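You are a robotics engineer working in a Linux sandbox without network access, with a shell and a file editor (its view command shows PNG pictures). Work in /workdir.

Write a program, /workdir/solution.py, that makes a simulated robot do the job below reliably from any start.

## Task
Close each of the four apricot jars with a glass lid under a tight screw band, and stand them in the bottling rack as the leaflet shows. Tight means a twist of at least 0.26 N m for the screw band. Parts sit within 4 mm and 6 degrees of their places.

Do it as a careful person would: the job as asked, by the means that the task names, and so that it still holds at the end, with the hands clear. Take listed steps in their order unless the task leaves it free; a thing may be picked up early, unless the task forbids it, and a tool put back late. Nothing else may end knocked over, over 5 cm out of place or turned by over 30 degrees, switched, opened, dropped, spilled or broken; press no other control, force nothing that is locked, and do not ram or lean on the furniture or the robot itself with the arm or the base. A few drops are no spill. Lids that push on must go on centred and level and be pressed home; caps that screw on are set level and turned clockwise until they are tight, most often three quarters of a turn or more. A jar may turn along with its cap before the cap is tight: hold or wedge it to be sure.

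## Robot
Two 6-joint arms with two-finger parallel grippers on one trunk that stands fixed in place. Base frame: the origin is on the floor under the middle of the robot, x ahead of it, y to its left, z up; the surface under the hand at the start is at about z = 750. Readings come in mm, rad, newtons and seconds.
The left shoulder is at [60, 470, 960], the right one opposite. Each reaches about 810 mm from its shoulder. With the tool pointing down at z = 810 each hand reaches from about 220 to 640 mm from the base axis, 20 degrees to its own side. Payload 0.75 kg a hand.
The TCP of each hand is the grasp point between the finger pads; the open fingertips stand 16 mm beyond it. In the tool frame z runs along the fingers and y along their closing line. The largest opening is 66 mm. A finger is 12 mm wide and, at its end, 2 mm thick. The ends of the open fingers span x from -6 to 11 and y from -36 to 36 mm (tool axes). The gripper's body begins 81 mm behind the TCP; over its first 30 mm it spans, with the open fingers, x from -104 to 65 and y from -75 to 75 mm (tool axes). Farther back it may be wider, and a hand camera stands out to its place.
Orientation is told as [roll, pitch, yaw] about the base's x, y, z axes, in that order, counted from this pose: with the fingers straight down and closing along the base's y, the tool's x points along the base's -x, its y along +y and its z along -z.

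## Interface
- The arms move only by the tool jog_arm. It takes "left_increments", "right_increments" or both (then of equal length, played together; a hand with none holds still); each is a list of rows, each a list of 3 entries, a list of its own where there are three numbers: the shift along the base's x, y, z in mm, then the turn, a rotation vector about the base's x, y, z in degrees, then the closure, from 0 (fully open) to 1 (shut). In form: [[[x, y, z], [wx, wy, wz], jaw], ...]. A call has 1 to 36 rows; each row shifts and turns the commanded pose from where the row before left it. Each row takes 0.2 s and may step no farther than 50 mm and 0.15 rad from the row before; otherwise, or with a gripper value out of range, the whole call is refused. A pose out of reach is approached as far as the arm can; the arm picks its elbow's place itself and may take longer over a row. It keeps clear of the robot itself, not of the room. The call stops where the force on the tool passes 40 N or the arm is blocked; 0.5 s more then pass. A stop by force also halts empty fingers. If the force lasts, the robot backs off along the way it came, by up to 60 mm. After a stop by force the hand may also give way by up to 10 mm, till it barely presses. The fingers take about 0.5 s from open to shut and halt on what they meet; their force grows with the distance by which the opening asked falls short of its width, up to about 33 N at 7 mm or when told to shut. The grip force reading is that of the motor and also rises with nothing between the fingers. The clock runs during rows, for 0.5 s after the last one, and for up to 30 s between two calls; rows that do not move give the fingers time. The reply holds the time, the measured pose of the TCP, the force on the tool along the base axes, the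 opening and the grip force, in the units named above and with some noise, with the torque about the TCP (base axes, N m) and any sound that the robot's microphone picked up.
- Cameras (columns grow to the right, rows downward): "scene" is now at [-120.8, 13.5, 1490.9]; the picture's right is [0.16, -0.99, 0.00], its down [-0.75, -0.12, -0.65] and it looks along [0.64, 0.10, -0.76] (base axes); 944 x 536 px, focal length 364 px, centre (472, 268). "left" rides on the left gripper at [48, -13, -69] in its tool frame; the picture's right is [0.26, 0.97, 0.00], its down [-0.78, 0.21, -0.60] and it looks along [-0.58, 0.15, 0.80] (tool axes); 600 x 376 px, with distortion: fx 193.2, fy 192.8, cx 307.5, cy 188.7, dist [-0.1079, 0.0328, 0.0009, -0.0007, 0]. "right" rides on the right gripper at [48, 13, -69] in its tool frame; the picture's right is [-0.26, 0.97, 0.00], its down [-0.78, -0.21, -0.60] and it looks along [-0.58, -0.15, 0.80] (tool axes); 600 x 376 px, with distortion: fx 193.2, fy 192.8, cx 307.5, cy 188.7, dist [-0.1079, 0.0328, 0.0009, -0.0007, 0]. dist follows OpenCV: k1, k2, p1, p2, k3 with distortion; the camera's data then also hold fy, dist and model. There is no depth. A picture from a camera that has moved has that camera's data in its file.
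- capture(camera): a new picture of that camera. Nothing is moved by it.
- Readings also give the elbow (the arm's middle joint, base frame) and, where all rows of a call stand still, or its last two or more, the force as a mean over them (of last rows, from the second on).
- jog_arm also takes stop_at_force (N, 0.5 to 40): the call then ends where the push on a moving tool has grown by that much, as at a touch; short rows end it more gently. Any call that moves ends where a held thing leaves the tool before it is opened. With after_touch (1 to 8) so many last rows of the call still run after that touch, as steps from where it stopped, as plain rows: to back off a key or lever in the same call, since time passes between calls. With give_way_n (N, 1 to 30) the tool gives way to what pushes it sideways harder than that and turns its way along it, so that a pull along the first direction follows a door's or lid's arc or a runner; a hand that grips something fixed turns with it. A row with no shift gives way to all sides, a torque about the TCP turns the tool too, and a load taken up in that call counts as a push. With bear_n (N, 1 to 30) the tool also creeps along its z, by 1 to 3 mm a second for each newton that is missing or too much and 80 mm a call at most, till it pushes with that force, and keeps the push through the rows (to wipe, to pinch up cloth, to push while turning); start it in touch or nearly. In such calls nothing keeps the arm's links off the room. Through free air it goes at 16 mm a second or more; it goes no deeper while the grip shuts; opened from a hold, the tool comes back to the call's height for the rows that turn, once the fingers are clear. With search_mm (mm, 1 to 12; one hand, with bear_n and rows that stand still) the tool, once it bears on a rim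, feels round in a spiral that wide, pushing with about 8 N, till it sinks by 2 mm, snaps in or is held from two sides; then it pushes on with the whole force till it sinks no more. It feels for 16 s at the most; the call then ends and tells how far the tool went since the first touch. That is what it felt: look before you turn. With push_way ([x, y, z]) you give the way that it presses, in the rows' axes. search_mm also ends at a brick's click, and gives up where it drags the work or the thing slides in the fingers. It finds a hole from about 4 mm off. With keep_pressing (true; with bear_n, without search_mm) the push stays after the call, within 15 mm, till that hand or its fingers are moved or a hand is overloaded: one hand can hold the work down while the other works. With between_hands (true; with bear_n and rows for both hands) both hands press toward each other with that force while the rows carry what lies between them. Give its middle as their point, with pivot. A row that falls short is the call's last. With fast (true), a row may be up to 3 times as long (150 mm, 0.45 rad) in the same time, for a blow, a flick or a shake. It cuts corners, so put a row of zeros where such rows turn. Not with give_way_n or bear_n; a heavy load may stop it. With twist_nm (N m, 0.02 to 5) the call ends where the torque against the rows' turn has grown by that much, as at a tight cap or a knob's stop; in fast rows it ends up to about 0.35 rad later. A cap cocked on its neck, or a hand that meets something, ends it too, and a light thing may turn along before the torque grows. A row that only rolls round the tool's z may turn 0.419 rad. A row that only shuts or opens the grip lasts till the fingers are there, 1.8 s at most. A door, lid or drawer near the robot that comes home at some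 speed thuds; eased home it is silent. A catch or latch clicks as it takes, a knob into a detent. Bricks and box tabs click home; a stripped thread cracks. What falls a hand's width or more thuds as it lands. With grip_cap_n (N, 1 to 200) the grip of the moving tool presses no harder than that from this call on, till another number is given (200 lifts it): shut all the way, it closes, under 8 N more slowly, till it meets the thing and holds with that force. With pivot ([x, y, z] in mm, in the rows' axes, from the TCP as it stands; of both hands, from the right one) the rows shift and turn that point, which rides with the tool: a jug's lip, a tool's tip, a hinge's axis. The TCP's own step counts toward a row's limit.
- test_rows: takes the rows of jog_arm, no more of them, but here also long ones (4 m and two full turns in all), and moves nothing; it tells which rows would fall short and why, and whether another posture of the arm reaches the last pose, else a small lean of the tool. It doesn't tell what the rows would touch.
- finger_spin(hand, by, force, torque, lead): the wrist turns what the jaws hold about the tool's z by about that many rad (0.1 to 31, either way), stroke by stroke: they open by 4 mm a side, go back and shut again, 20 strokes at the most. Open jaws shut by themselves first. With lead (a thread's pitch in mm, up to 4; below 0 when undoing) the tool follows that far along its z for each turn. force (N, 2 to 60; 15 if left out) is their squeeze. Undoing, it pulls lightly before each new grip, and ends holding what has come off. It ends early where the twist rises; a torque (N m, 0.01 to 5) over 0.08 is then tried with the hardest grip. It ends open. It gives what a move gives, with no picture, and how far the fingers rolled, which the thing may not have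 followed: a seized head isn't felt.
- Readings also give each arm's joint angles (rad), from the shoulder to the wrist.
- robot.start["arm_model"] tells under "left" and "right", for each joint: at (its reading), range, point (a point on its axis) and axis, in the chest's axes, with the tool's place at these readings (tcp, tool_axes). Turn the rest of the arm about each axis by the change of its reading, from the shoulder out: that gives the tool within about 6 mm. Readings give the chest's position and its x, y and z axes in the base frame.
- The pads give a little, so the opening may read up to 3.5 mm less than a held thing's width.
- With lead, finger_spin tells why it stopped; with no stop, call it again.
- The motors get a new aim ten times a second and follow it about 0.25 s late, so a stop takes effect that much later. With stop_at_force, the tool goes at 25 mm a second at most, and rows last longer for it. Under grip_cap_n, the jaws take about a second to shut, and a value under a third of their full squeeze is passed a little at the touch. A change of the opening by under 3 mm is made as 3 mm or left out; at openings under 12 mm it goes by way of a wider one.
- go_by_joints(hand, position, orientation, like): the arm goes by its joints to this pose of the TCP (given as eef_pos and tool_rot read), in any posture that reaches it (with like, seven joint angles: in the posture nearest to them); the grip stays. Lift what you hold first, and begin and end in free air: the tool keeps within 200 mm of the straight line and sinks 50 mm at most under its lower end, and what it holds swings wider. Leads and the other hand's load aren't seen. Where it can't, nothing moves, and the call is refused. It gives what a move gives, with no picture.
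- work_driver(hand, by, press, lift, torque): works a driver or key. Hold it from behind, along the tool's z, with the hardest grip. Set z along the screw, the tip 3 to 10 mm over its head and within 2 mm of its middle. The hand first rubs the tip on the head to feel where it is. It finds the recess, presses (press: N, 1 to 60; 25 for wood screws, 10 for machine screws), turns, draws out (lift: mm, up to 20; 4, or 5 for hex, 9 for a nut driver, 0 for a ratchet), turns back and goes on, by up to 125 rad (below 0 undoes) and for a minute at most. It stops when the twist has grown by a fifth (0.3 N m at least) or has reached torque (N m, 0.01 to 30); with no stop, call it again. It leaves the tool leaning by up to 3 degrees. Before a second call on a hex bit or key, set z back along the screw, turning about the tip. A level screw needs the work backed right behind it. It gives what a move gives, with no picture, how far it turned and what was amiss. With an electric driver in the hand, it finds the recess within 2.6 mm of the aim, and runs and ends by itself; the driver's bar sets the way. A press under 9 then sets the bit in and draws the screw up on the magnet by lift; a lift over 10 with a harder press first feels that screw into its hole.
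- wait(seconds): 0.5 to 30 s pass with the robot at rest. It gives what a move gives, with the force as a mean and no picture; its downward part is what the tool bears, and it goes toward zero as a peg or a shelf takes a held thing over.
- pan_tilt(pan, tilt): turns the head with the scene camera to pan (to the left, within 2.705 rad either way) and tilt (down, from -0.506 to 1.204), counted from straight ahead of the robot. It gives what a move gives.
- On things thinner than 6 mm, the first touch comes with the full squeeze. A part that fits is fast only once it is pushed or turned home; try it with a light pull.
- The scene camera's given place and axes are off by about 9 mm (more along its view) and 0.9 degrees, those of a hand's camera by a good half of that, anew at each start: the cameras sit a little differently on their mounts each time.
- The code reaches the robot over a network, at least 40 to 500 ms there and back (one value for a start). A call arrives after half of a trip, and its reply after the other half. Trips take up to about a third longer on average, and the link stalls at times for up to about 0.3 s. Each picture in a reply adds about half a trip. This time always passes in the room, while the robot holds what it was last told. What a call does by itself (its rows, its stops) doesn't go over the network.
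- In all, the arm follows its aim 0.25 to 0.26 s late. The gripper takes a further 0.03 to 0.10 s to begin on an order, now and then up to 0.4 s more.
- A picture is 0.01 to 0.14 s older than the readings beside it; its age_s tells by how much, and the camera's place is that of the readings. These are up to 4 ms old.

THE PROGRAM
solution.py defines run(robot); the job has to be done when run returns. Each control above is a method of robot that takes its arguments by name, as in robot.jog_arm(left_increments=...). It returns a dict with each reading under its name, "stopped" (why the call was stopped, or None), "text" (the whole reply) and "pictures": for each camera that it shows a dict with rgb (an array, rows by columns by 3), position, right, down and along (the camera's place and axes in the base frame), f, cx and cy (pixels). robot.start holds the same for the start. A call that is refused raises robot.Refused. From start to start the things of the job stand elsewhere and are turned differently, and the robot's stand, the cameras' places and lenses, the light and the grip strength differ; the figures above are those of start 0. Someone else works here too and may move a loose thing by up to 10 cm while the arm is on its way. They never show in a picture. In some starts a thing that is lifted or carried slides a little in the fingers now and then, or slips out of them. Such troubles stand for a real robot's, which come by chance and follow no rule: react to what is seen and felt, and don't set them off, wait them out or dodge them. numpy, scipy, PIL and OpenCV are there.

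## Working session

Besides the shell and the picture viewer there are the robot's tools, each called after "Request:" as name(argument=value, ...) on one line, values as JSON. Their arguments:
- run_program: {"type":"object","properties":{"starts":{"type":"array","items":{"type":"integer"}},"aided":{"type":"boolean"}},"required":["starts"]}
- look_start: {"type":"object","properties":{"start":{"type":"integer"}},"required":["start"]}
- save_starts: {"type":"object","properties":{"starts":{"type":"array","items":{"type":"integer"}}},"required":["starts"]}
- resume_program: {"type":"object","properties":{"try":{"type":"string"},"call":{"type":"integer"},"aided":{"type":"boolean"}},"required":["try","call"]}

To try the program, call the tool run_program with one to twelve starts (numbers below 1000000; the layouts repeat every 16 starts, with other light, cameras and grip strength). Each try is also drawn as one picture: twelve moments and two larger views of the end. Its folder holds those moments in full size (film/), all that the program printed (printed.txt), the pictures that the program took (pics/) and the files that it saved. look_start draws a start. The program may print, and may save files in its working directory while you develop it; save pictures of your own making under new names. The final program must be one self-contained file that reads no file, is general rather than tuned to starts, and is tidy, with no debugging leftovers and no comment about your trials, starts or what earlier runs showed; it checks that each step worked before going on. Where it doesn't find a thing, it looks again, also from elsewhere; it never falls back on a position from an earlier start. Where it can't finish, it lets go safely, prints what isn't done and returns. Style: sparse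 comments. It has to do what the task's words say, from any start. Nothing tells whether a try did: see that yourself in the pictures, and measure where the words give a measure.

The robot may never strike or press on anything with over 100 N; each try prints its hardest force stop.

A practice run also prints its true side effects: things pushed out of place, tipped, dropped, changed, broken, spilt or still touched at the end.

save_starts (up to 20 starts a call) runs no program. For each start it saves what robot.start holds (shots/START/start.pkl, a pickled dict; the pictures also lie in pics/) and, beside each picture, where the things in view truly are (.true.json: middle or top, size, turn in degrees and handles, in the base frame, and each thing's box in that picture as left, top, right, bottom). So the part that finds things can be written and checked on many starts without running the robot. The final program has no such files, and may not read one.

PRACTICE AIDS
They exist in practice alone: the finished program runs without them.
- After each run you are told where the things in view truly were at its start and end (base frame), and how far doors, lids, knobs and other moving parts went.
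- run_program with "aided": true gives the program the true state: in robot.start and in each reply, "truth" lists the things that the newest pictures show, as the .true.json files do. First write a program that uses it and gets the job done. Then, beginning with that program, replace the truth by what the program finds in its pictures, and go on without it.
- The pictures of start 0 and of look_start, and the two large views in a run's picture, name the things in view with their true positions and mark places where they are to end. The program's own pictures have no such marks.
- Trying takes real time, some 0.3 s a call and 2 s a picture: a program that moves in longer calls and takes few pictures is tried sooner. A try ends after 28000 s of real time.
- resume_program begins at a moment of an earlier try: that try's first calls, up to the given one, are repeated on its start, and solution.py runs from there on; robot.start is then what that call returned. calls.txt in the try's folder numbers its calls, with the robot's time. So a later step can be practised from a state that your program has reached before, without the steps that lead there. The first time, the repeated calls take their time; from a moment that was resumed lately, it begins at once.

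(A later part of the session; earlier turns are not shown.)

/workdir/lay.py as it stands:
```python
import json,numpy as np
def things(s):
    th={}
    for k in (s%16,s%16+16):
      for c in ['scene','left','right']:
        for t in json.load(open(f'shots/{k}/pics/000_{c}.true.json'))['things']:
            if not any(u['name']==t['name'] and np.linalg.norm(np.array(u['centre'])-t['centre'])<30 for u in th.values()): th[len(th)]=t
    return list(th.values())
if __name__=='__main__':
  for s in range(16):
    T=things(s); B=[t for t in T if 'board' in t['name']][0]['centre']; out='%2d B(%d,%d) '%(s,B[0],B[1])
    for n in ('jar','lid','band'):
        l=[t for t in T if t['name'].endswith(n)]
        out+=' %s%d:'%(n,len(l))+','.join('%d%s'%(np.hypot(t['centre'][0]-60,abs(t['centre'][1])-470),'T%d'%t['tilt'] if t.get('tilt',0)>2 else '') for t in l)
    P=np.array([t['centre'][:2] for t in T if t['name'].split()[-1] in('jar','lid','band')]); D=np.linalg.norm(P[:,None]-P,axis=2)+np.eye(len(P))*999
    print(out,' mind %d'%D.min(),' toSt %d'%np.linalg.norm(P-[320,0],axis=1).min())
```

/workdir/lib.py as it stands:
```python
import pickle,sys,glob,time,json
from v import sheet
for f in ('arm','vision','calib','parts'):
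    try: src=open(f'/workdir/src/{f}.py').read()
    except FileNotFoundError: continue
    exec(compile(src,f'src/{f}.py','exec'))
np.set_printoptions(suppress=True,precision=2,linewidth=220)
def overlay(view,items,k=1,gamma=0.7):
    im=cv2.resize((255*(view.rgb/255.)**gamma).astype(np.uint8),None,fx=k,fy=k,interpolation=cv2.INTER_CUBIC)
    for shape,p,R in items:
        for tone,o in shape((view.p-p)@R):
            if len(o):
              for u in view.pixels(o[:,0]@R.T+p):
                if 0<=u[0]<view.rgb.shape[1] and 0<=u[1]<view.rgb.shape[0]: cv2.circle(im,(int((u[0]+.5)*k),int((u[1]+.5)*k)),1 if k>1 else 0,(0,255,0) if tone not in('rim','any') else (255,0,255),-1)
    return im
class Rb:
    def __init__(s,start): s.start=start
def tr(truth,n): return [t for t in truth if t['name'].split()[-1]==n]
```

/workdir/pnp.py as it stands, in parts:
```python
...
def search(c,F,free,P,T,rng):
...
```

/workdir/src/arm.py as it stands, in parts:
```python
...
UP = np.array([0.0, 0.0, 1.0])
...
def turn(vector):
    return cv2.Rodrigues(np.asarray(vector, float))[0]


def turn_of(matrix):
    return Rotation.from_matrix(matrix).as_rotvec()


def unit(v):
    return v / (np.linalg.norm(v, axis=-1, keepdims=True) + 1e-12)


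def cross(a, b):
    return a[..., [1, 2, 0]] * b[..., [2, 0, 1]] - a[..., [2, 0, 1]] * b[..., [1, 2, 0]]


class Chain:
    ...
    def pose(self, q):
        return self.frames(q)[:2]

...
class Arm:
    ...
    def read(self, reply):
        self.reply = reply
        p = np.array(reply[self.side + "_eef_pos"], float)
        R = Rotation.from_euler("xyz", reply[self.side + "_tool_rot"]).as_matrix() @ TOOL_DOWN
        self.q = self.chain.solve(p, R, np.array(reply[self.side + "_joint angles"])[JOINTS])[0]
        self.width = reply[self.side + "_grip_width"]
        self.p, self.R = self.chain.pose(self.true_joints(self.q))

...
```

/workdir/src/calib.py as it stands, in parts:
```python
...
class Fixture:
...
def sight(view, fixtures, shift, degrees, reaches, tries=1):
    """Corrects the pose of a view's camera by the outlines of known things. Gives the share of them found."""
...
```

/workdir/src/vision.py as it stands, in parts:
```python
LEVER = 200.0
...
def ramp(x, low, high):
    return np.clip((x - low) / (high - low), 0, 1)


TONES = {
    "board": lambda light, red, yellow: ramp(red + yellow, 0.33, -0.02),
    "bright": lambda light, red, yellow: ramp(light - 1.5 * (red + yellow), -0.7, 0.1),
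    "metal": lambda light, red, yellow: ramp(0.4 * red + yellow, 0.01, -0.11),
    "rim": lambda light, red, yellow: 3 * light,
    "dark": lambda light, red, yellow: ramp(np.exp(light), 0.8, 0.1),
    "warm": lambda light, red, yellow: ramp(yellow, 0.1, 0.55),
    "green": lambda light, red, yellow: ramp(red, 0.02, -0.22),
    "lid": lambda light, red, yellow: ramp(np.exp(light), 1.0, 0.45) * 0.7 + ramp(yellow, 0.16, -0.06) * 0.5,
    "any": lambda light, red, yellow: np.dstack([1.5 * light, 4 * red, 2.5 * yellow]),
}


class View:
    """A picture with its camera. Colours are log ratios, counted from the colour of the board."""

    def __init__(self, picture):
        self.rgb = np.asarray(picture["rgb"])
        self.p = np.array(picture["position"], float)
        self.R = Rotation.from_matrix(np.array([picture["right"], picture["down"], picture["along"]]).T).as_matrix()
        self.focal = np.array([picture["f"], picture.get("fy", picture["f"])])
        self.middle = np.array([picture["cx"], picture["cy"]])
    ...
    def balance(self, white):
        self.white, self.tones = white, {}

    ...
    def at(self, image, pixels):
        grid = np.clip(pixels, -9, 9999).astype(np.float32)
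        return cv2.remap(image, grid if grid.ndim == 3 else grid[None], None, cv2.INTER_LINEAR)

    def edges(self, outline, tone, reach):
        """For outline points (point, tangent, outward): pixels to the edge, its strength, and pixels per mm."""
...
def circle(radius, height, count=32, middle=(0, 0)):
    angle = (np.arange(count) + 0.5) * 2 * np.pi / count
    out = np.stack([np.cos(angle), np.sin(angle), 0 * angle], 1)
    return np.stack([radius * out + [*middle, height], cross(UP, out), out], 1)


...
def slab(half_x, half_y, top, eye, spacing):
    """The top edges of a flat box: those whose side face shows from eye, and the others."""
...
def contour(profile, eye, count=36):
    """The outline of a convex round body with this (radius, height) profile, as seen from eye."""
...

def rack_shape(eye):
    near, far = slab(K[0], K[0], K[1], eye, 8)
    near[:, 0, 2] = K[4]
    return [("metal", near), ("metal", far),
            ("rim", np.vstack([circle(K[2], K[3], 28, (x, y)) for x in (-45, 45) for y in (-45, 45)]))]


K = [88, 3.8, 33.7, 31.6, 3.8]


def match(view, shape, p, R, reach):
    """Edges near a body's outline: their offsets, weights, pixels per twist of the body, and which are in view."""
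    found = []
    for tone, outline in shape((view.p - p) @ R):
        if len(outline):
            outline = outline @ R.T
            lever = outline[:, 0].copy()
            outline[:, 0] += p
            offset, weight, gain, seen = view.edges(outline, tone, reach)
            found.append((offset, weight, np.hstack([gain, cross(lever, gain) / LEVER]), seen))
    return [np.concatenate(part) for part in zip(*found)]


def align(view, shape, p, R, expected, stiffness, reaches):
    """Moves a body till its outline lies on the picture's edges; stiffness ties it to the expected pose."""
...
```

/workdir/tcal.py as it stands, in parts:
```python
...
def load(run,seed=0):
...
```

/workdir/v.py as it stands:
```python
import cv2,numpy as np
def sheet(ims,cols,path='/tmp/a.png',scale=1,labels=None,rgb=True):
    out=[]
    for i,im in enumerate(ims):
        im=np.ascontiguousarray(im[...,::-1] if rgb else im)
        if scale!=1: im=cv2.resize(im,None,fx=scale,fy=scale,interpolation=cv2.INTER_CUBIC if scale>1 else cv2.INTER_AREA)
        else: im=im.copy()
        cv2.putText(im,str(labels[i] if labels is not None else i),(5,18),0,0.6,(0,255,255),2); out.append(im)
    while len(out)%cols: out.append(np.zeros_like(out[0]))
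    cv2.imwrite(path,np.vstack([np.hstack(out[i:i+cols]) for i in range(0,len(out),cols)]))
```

View /tmp/a.png

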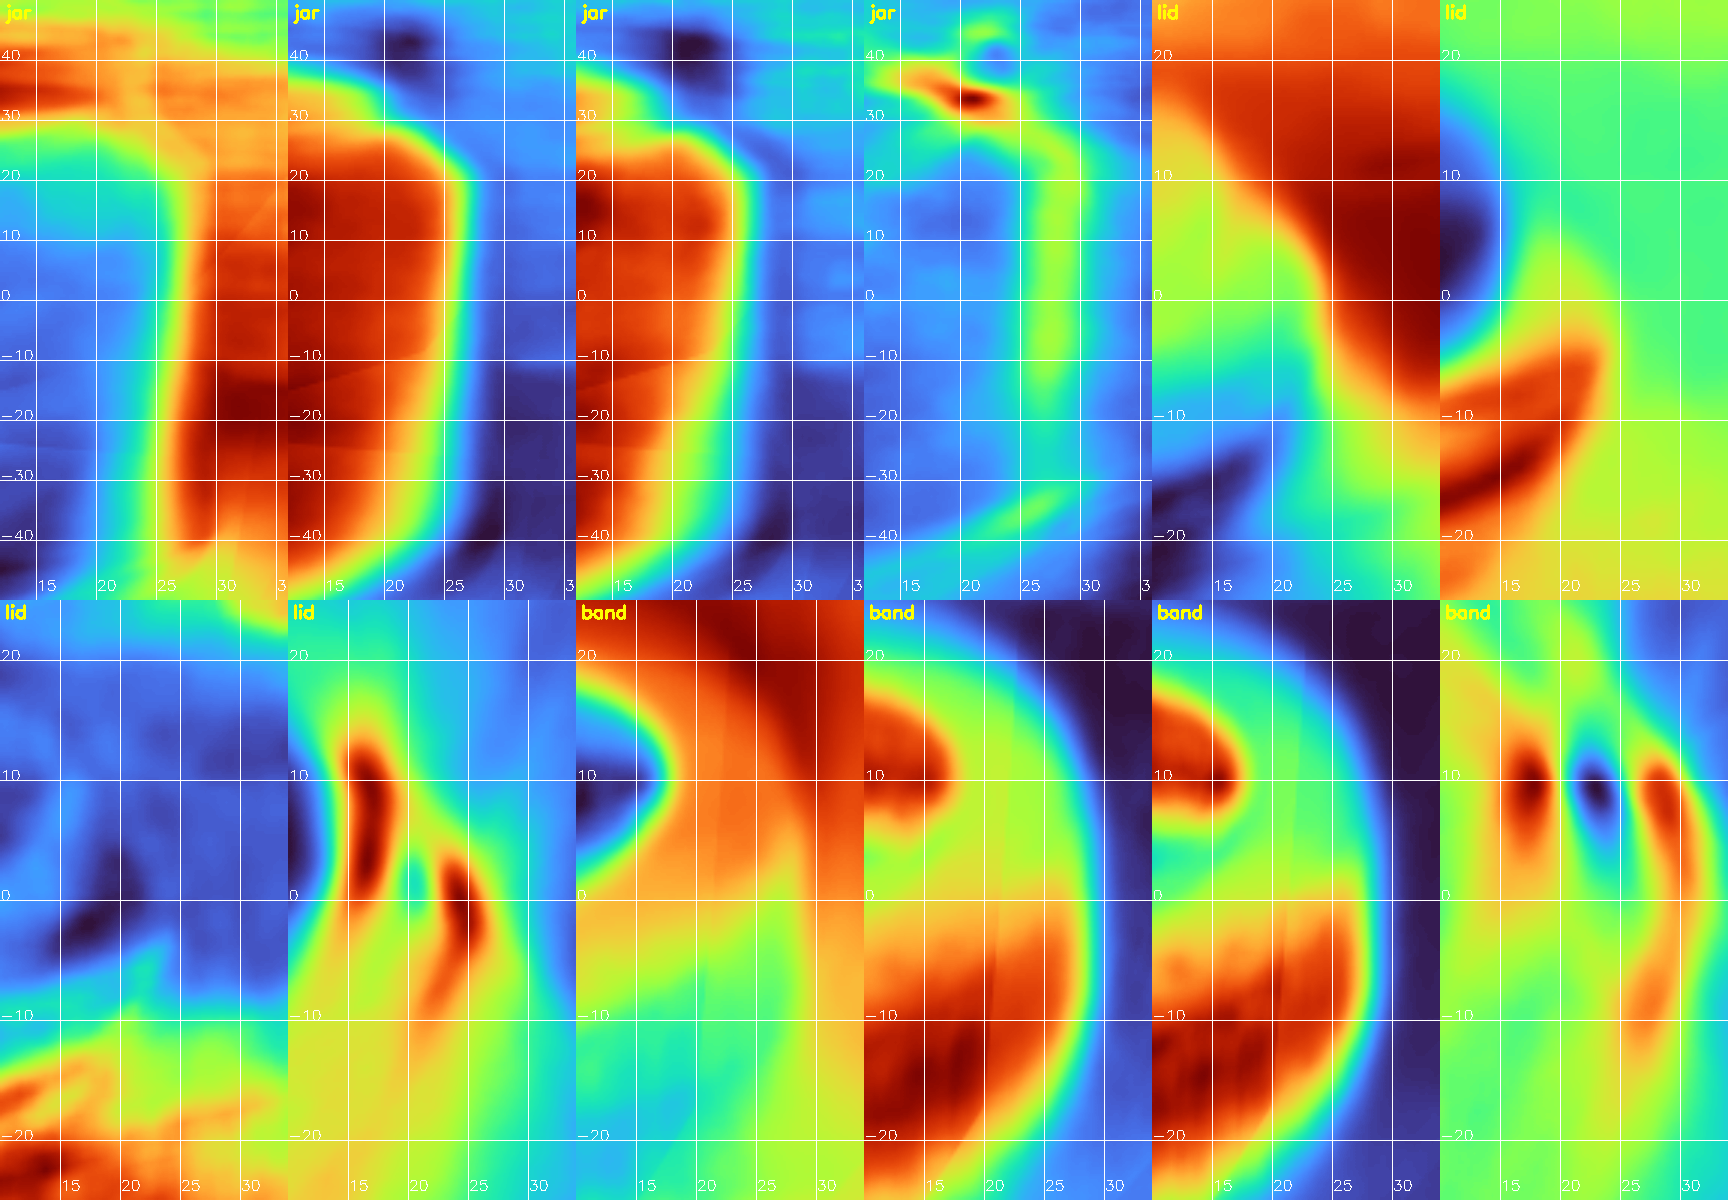

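```bash
cd /workdir; cp -r src old/src_ctx3; python3 - <<'E'
s=open('src/vision.py').read()
a=s.index('TONES = {'); b=s.index('class View')
s=s[:a]+'''TONES = {
    "board": lambda light, red, yellow: ramp(red + yellow, 0.33, -0.02),
    "bright": lambda light, red, yellow: ramp(light - 1.5 * (red + yellow), -0.7, 0.1),
    "metal": lambda light, red, yellow: ramp(0.4 * red + yellow, 0.01, -0.11),
    "rim": lambda light, red, yellow: 3 * light,
    "orange": lambda light, red, yellow: ramp(red + 0.3 * yellow, 0.2, 0.52) * ramp(red - 0.4 * yellow, -0.08, 0),
    "gold": lambda light, red, yellow: ramp(yellow - 1.6 * red, 0, 0.22) * ramp(yellow, 0.15, 0.45),
    "green": lambda light, red, yellow: ramp(red - 0.3 * yellow, -0.03, -0.17),
    "khaki": lambda light, red, yellow: ramp(yellow - 1.6 * red, 0.05, 0.18) * ramp(yellow, 0.5, 0.35),
    "any": lambda light, red, yellow: np.dstack([1.5 * light, 4 * red, 2.5 * yellow]),
}


'''+s[b:]
a=s.index('def rack_shape('); b=s.index('def match(')
s=s[:a]+'''def rack_shape(eye):
    return [("metal", np.vstack(slab(88, 88, 3.8, eye, 8))),
            ("rim", np.vstack([circle(33.7, 31.5, 28, cup) for cup in CUPS]))]


CUPS = [(x, y) for x in (45, -45) for y in (-45, 45)]


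'''+s[b:]
open('src/vision.py','w').write(s)
E
cat > src/parts.py <<'E'


TABLE, BOARD = 750.0, 762.0
JAR = [(26.3, -37), (26.3, 21), (21, 33.5)]
KNOB = [(16.4, 1), (16.4, 10)]
FLANGE = [(24.3, -3.5), (24.3, 1)]
BAND = [(28.4, -9), (28.4, 9)]


def jar_shape(eye):
    return [("orange", contour(JAR, eye))] + [("any", circle(21, 33.5))] * int(eye[2] > 60)


def lid_shape(eye):
    return [("green", contour(KNOB, eye)), ("any", contour(FLANGE, eye))]


def band_shape(eye):
    return [("any", contour(BAND, eye)), ("any", circle(17.5, 9 * np.sign(eye[2])))]


class Kind:
    def __init__(self, name, radius, half, tone, profile, shape):
        self.name, self.radius, self.half, self.tone, self.profile, self.shape = name, radius, half, tone, profile, shape


KINDS = {kind.name: kind for kind in (Kind("jar", 29, 42, "orange", JAR, jar_shape),
                                      Kind("band", 28.5, 9, "gold", BAND, band_shape),
                                      Kind("lid", 24.5, 10, "green", KNOB, lid_shape))}


def axes_along(axis):
    swing = cross(UP, axis)
    return turn((unit(swing) if np.abs(swing).max() > 1e-6 else LEVEL[0]) * np.arccos(np.clip(axis[2], -1, 1)))


class Part:
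    def __init__(self, kind, p, axis=UP):
        self.kind, self.p, self.axis, self.score = kind, np.asarray(p, float), np.asarray(axis, float), 0.0

    @property
    def R(self):
        return axes_along(self.axis)

    @property
    def tilt(self):
        return np.degrees(np.arccos(np.clip(self.axis[2], -1, 1)))

    def hull(self, view, profile=None, grow=0):
        """The part's silhouette in a picture, as a polygon."""
        rings = np.vstack([circle(r + grow, h + grow * np.sign(h - 5), 20)[:, 0] for r, h in profile or self.kind.profile])
        return cv2.convexHull(np.int32(view.pixels(rings @ self.R.T + self.p).clip(-2000, 2000) * 8))[:, 0]

    def hide(self, view, grow=3):
        cv2.fillConvexPoly(view.clear, self.hull(view, [(self.kind.radius, h) for _, h in self.kind.profile], grow), 0, shift=3)

    def likeness(self, view):
        """How well the part's colour fills its silhouette and ends there, from 0 to 1."""
        outer = self.hull(view, grow=10)
        low = np.maximum(outer.min(0) // 8, 0)
        window = tuple(slice(a, max(a, b)) for a, b in zip(low[::-1], outer.max(0)[::-1] // 8 + 1))
        tone, clear = view.tone(self.kind.tone)[window], view.clear[window]
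        zones = np.zeros(clear.shape, np.uint8)
        if not zones.size:
            return 0.0
        layers = [(outer, 1), (self.hull(view, grow=2), 0), (self.hull(view, grow=-1.5), 2)]
        for polygon, zone in layers + [(self.hull(view, [(17.5, 9)]), 0)] * (self.kind.name == "band"):
            cv2.fillConvexPoly(zones, polygon - 8 * low, zone, shift=3)
        inside, around = (tone[(zones == zone) & (clear > 0)] for zone in (2, 1))
        return float(inside.sum() / (len(inside) + 0.1 * (zones == 2).sum() + 1) - around.sum() / (len(around) + 1))

    def fitted(self, view, freedom, blur):
        """A copy that lies on the picture's edges; blur is how many mm it may be off to begin with."""
        scale = view.focal[0] / np.linalg.norm(self.p - view.p)
        reaches = np.maximum(blur * scale * np.array([1.5, 1, 0.6, 0.3, 0.1, 0]), 2.2)
        p, R, hits, seen, firmness = align(view, self.kind.shape, self.p, self.R, (self.p, self.R), freedom, reaches)
        part = Part(self.kind, p, R[:, 2])
        part.share = hits / (seen + 8)
        part.score = part.likeness(view) + part.share
        return part


def freedom(across, height, degrees):
    return np.diag(1 / np.array([across, across, height, *[np.radians(degrees) * LEVER] * 2, 0.1]) ** 2)


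def point_under(view, pixel, z):
    """Where the ray of a pixel meets a level plane."""
    wanted = xy = (np.asarray(pixel) - view.middle) / view.focal
    for _ in range(12):
        xy = xy + wanted - (view.pixels(view.p + view.R @ np.r_[xy, 1]) - view.middle) / view.focal
    ray = view.R @ np.r_[xy, 1]
    return view.p + ray * (z - view.p[2]) / min(ray[2], -0.01)


def plan_grid(middle, half_x, half_y, step, z):
    x, y = np.meshgrid(np.arange(-half_x, half_x + 1, step), np.arange(-half_y, half_y + 1, step), indexing="ij")
    return np.stack([x + middle[0], y + middle[1], z + 0 * x], -1)


def find_rectangle(view, image, grid, half_x, half_y, yaws):
    """The place and turn of the rectangle in which a picture stands out most from what is around it."""
    step, best = grid[1, 0, 0] - grid[0, 0, 0], (-np.inf,)
    plan = view.at(image, view.pixels(grid))
    span = step * int(np.hypot(half_x, half_y) / step + 6)
    for yaw in np.radians(yaws):
        local = plan_grid([0, 0], span, span, step, 0) @ turn(UP * yaw)
        depth = np.minimum(half_x - np.abs(local[..., 0]), half_y - np.abs(local[..., 1]))
        kernel = np.sign(depth) * (np.abs(depth) < 20)
        kernel = kernel / np.where(kernel > 0, (kernel > 0).sum(), (kernel < 0).sum())
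        merit = cv2.filter2D(plan, -1, kernel, borderType=cv2.BORDER_REPLICATE)
        if merit.max() > best[0]:
            best = merit.max(), grid.reshape(-1, 3)[merit.argmax()], turn(UP * yaw)
    return best


def settle(view, thing, across, degrees, reaches):
    """Slides a fixture on its level till it lies on the picture's edges. Gives the share of them found."""
    stiffness = np.diag(1 / np.array([across, across, 0.01, 0.01, 0.01, np.radians(degrees) * LEVER]) ** 2)
    thing.p, thing.R, hits, seen, _ = align(view, thing.shape, thing.p, thing.R, (thing.p, thing.R), stiffness, reaches)
    return hits / (seen + 20)


def board_colour(view, board):
    spots = view.pixels(plan_grid([0, 0], 135, 350, 12, 0).reshape(-1, 3) @ board.R.T + board.p)
    colours = view.at(view.raw, spots)[0][view.at(view.clear, spots)[0] > 0]
    return np.median(colours, 0) if len(colours) > 50 else view.white


def find_board(view):
    blue = -view.raw[..., 1:].sum(2)
    blue = np.clip(blue, *np.percentile(blue, [25, 90]))
    _, p, R = find_rectangle(view, blue, plan_grid([550, 0], 350, 750, 5, BOARD), 150, 370, np.arange(-30, 31, 2))
    board = Fixture(board_shape, p, R)
    view.balance(board_colour(view, board))
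    return board, sight(view, [board], 9, 1, (6, 5, 4, 3, 2.5), 4)


def find_rack(view, board):
    grid = plan_grid(board.p, 200, 420, 4, BOARD + 12)
    _, p, R = find_rectangle(view, view.tone("metal"), grid, 88, 88, np.arange(-45, 45, 5))
    tries = [Fixture(rack_shape, [p[0] + dx, p[1] + dy, BOARD], R) for dx in (-8, 0, 8) for dy in (-6, 6)]
    shares = [settle(view, rack, 10, 5, (4, 3, 3, 2.5)) for rack in tries]
    return tries[np.argmax(shares)], max(shares)


def over_board(board, p):
    """How far inside the board's edge a point lies, and the way out."""
    local = (p - board.p) @ board.R
    depths = [150, 370] - np.abs(local[:2])
    nearest = depths.argmin()
    return depths[nearest], board.R[:, nearest] * np.sign(local[nearest])


def resting_poses(view, kind, pixel, board):
    """The ways in which a part that shows at this pixel may rest."""
    depth, out = over_board(board, point_under(view, pixel, BOARD + kind.half))
    ways = [(UP, z + kind.half) for z, possible in ((BOARD, depth > -8), (TABLE, depth < -kind.radius + 12)) if possible]
    if -kind.radius - 6 < depth < 8 and kind.name != "jar":
        ways += [(turn(cross(UP, out) * a) @ UP, TABLE + 3 + kind.half + 20 * a) for a in (0.33, 0.6)]
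    if kind.name == "jar":
        ways += [(turn(UP * a)[0], (BOARD if depth > 0 else TABLE) + kind.radius) for a in np.arange(12) * np.pi / 6]
    centre = np.mean(kind.profile, 0)[1] * (kind.name == "lid")
    return [Part(kind, point_under(view, pixel, z + centre * axis[2]) - centre * axis, axis) for axis, z in ways]


def best_fit(view, poses, blur):
    """The best of several guesses at a part's pose. Standing level is the likeliest."""
    def fit(part):
        level = part.tilt < 1
        found = part.fitted(view, freedom(15, 0.05, 0.05) if level else freedom(15, 2, 6), blur)
        found.score -= 0 if level else 0.12
        return found

    poses = sorted(poses, key=lambda part: -part.likeness(view) - (part.tilt < 1))
    return max(map(fit, poses[:6]), key=lambda part: part.score)


def find_parts(view, kind, board, grid, most):
    """Finds parts of one kind over a stretch of the table, and hides them from further search."""
    step, found = grid[1, 0, 0] - grid[0, 0, 0], []
    pixels = view.pixels(grid + UP * kind.half)
    tried = np.ones(grid.shape[:2], np.float32)
    for _ in range(most + 4):
        plan = view.at(view.tone(kind.tone), pixels) * view.at(view.clear, pixels)
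        width = kind.profile[0][0] / step
        merit = (cv2.GaussianBlur(plan, (0, 0), 0.8 * width) - 0.8 * cv2.GaussianBlur(plan, (0, 0), 2 * width)) * tried
        spot = np.unravel_index(merit.argmax(), merit.shape)
        if merit[spot] < 0.08 or len(found) == most:
            break
        cv2.circle(tried, spot[::-1], int(25 / step), 0, -1)
        part = best_fit(view, resting_poses(view, kind, pixels[spot], board), 8)
        if part.score > 0.6:
            found.append(part)
            part.hide(view, 1)
    return found
E
cat > ts.py <<'E'
from lib import *
from lay import things
def scene(s):
    D=pickle.load(open(f'shots/{s}/start.pkl','rb')); return View(D['pictures']['scene']),things(s)
if __name__=='__main__':
  ims=[]
  for s in map(int,sys.argv[1:]):
    v,T=scene(s); t=time.time(); board,sh=find_board(v); rack,sr=find_rack(v,board); B=np.array(tr(T,'board')[0]['centre'])+[0,0,6.]
    out='%2d t%.1f board %s %.1f %.2f rack %s %.1f %.2f'%(s,time.time()-t,(board.p-B)[:2].round(),np.degrees(turn_of(board.R))[2],sh,((rack.p-board.p)@board.R)[:2].round(),np.degrees(turn_of(rack.R@board.R.T))[2],sr)
    e=board.p-B; board.p,board.R=B,LEVEL; rack.p,rack.R=B-[15,0,0],LEVEL; v.p=v.p-e; sight(v,[board,rack],9,1,(8,6,4,3,2.5),3)
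    grid=plan_grid([B[0]-20,B[1]],300,600,4,BOARD); items=[]; t=time.time()
    for k in KINDS.values():
        F=find_parts(v,k,board,grid,5); out+=' | '+k.name
        for f in F:
            items.append((k.shape,f.p,f.R)); tt=min(tr(T,k.name),key=lambda t:np.linalg.norm(t['centre']-f.p)); d=np.linalg.norm(tt['centre']-f.p)
            out+=' %.1f:%d%s'%(f.score,d,'' if abs(f.tilt-tt['tilt'])<1 else '(T%d/%d)'%(f.tilt,tt['tilt']))
    print(out,'t%.1f'%(time.time()-t))
    ims.append(overlay(v,items,2)[250:750,380:1580])
  sheet(ims[:8],2,scale=0.8)
E
python3 ts.py $(seq 0 15)
```

```text
 0 t0.3 board [135. 810.] 0.0 0.14 rack [-55.  46.] 44.2 0.21 | jar 1.1:246(T93/0) 0.8:59(T92/0) 0.8:80(T94/0) 0.8:132(T77/0) 0.7:108(T87/0) | band 0.8:330 1.0:275 0.8:301 0.8:376(T0/19) 0.8:456 | lid 1.5:287 0.8:337 t0.6
 1 t0.2 board [  0. -10.] 0.0 0.60 rack [-15.   0.] -0.5 0.68 | jar 1.1:3 0.9:3 1.0:4 0.9:492(T91/0) 0.7:507(T87/0) | band 1.5:3 1.4:3 0.9:12 0.7:14(T18/0) | lid 1.4:4 1.4:2 1.4:3 1.2:4 t0.7
 2 t0.2 board [-30.   5.] 0.0 0.67 rack [-15.  -1.] -0.0 0.74 | jar 1.3:14(T74/0) 1.2:2 0.9:5 0.6:344(T84/0) | band 1.5:3 1.4:1(T24/18) 1.0:11 1.1:10 0.6:195 | lid 1.4:1 1.3:2 1.4:2 1.3:3 t0.8
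 3 t0.3 board [10.  0.] 0.0 0.73 rack [-14.  -0.] -0.4 0.70 | jar 1.0:3 1.0:3 0.8:418(T88/0) 0.9:415(T95/0) 0.9:436(T81/0) | band 1.7:2 0.6:330 1.4:4 1.2:5(T38/0) 1.0:9 | lid 1.4:3 1.3:3 1.2:4 1.3:3 t0.6
 4 t0.3 board [ 5. -5.] 0.0 0.75 rack [-15.  -0.] -0.3 0.70 | jar 1.2:20(T103/0) 1.1:13(T106/73) 1.3:1 0.8:343(T94/0) 0.7:267(T96/0) | band 1.4:3 1.5:1 1.0:10 1.5:1 0.7:255 | lid 1.3:2 1.3:4 1.2:3 t0.6
 5 t0.2 board [ 0. 15.] 0.0 0.73 rack [-14.  -1.] -0.3 0.77 | jar 1.1:1 1.0:22(T93/0) 0.7:404(T86/0) 1.0:2 | band 1.6:2 1.4:2 1.5:1 1.3:2 | lid 1.4:1 1.2:2 1.3:3 1.1:6 0.6:331 t0.9
 6 t0.3 board [ 0. 10.] 0.0 0.78 rack [-15.  -1.] -0.2 0.80 | jar 1.2:4 1.3:16(T91/0) 1.2:24(T89/0) 0.7:278(T87/0) 0.8:221(T89/0) | band 1.5:9(T29/20) 1.4:3 0.7:22 0.7:15 0.6:288 | lid 1.4:3 1.3:2 1.3:3 1.4:3 t0.6
 7 t0.2 board [10.  5.] 0.0 0.68 rack [-14.  -1.] -0.1 0.76 | jar 0.9:2 1.4:1 1.1:6 0.7:17 0.7:217(T90/0) | band 1.5:1 1.5:1 0.6:348 0.7:12 | lid 1.4:3 1.4:3 1.3:2 1.2:10(T37/30) t0.6
 8 t0.2 board [5. 5.] 0.0 0.76 rack [-14.  -1.] -0.2 0.79 | jar 1.1:4 1.2:23(T92/0) 1.3:0 1.1:4 0.9:262(T92/0) | band 1.2:10 1.6:1 1.3:1(T28/24) 1.5:1 0.6:264(T0/24) | lid 1.5:1 1.4:1 1.3:2 1.2:3 t0.6
 9 t0.2 board [10.  5.] 0.0 0.74 rack [-14.   0.] -0.2 0.78 | jar 1.2:1 1.1:2 0.9:396(T87/0) 0.8:382(T90/0) 0.7:403(T82/0) | band 1.4:3 1.6:0 1.6:0 0.7:375 0.7:315 | lid 1.5:2 1.4:2 1.3:2 t0.6
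10 t0.2 board [-20.  15.] 0.0 0.68 rack [-15.  -1.] -0.2 0.74 | jar 1.1:6 1.1:3 0.9:314(T89/0) 0.9:298(T73/0) 0.8:302(T89/0) | band 1.6:1 1.3:1 0.6:29 0.6:347 0.6:402 | lid 1.5:1 1.5:3 1.2:4 0.9:13(T39/33) t0.6
11 t0.2 board [10.  5.] 0.0 0.69 rack [-15.  -0.] -0.0 0.75 | jar 0.7:408(T95/0) 0.9:421(T90/0) 0.8:450(T95/0) 1.2:4 0.9:3 | band 1.5:2 1.3:4 1.4:2 1.5:0 0.8:318 | lid 1.4:3 1.4:1 1.4:1 0.7:5 t0.6
12 t0.3 board [-10.   5.] 0.0 0.67 rack [-14.   0.] -0.5 0.69 | jar 1.2:15(T83/0) 1.1:15(T88/0) 0.9:7 0.6:261(T92/0) 0.6:353(T78/0) | band 1.4:2(T25/19) 1.3:2 1.2:10 1.5:1 | lid 1.3:1 1.3:2 1.2:5 1.1:6 t0.7
13 t0.2 board [ 10. -25.] 0.0 0.81 rack [-14.   1.] -0.5 0.78 | jar 1.0:2 0.7:321 1.0:5 0.8:239(T96/90) | band 1.5:2 1.2:10 0.6:298 1.1:0 0.6:330 | lid 1.5:3 1.4:2 1.2:6 t0.8
14 t0.2 board [ 10. -10.] 0.0 0.71 rack [-14.   1.] -0.2 0.76 | jar 1.2:1 1.1:3 0.8:402(T95/0) 0.8:373(T78/0) 1.1:4 | band 1.2:10 1.6:2 1.7:1 1.6:1 | lid 1.5:1 1.5:3 1.5:2 1.0:9(T41/37) 0.6:157 t0.6
15 t0.3 board [  0. -10.] 0.0 0.67 rack [-14.  -0.] -0.2 0.75 | jar 1.4:0 0.8:193(T100/0) 0.8:238(T81/0) 0.8:307(T93/0) | band 1.6:2 1.7:0 1.7:1 1.6:1 0.7:426 | lid 1.5:3 1.4:1 1.4:1 1.0:3(T26/38) t0.8
```

View /tmp/a.png

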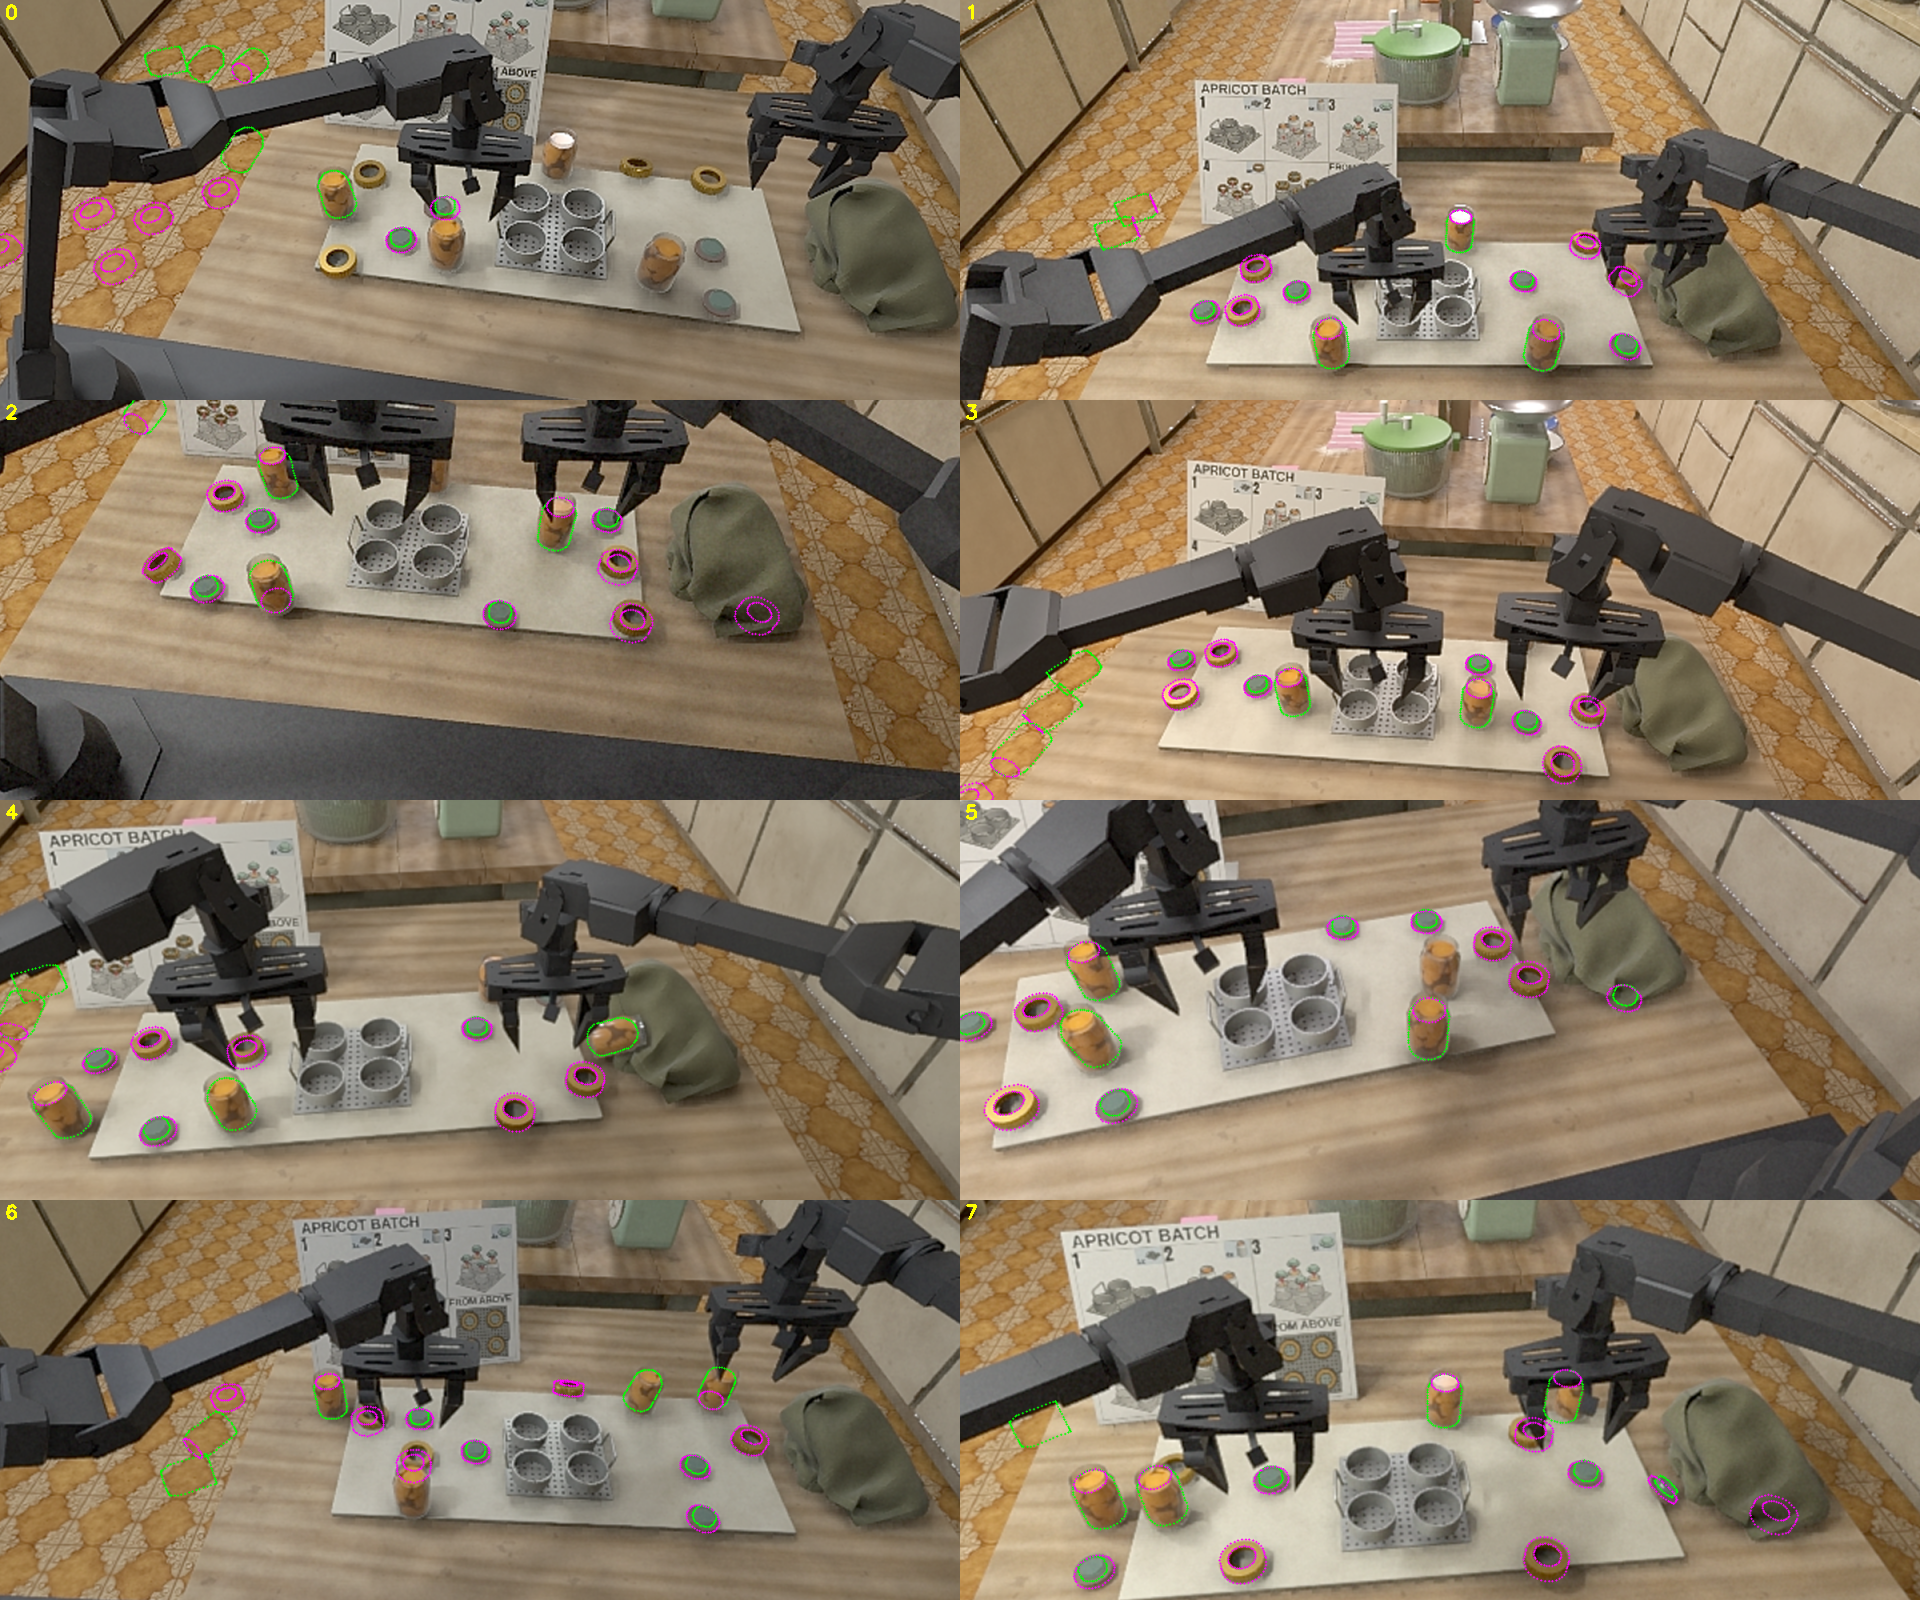

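```bash
cd /workdir; cat > tt.py <<'E'
from lib import *
ims=[]
for s in (36,37,2,45):
    D=pickle.load(open(f'runs/017_start{s}/cal.pkl','rb')); v=View(D['scene']); board,sh=find_board(v); print(s,sh,v.white)
    c=(slice(150,370),slice(190,760))
    ims+= [v.rgb[c],(np.dstack([v.tone('orange'),v.tone('gold'),v.tone('green')])*255).astype(np.uint8)[c]]
sheet(ims,2,scale=1.7)
E
python3 tt.py
```

```text
36 0.8721048764438486 [5.01 0.08 0.15]
37 0.7711810707245365 [5.01 0.02 0.09]
2 0.7470254507347781 [4.92 0.06 0.16]
45 0.8522522677012832 [4.81 0.06 0.19]
```

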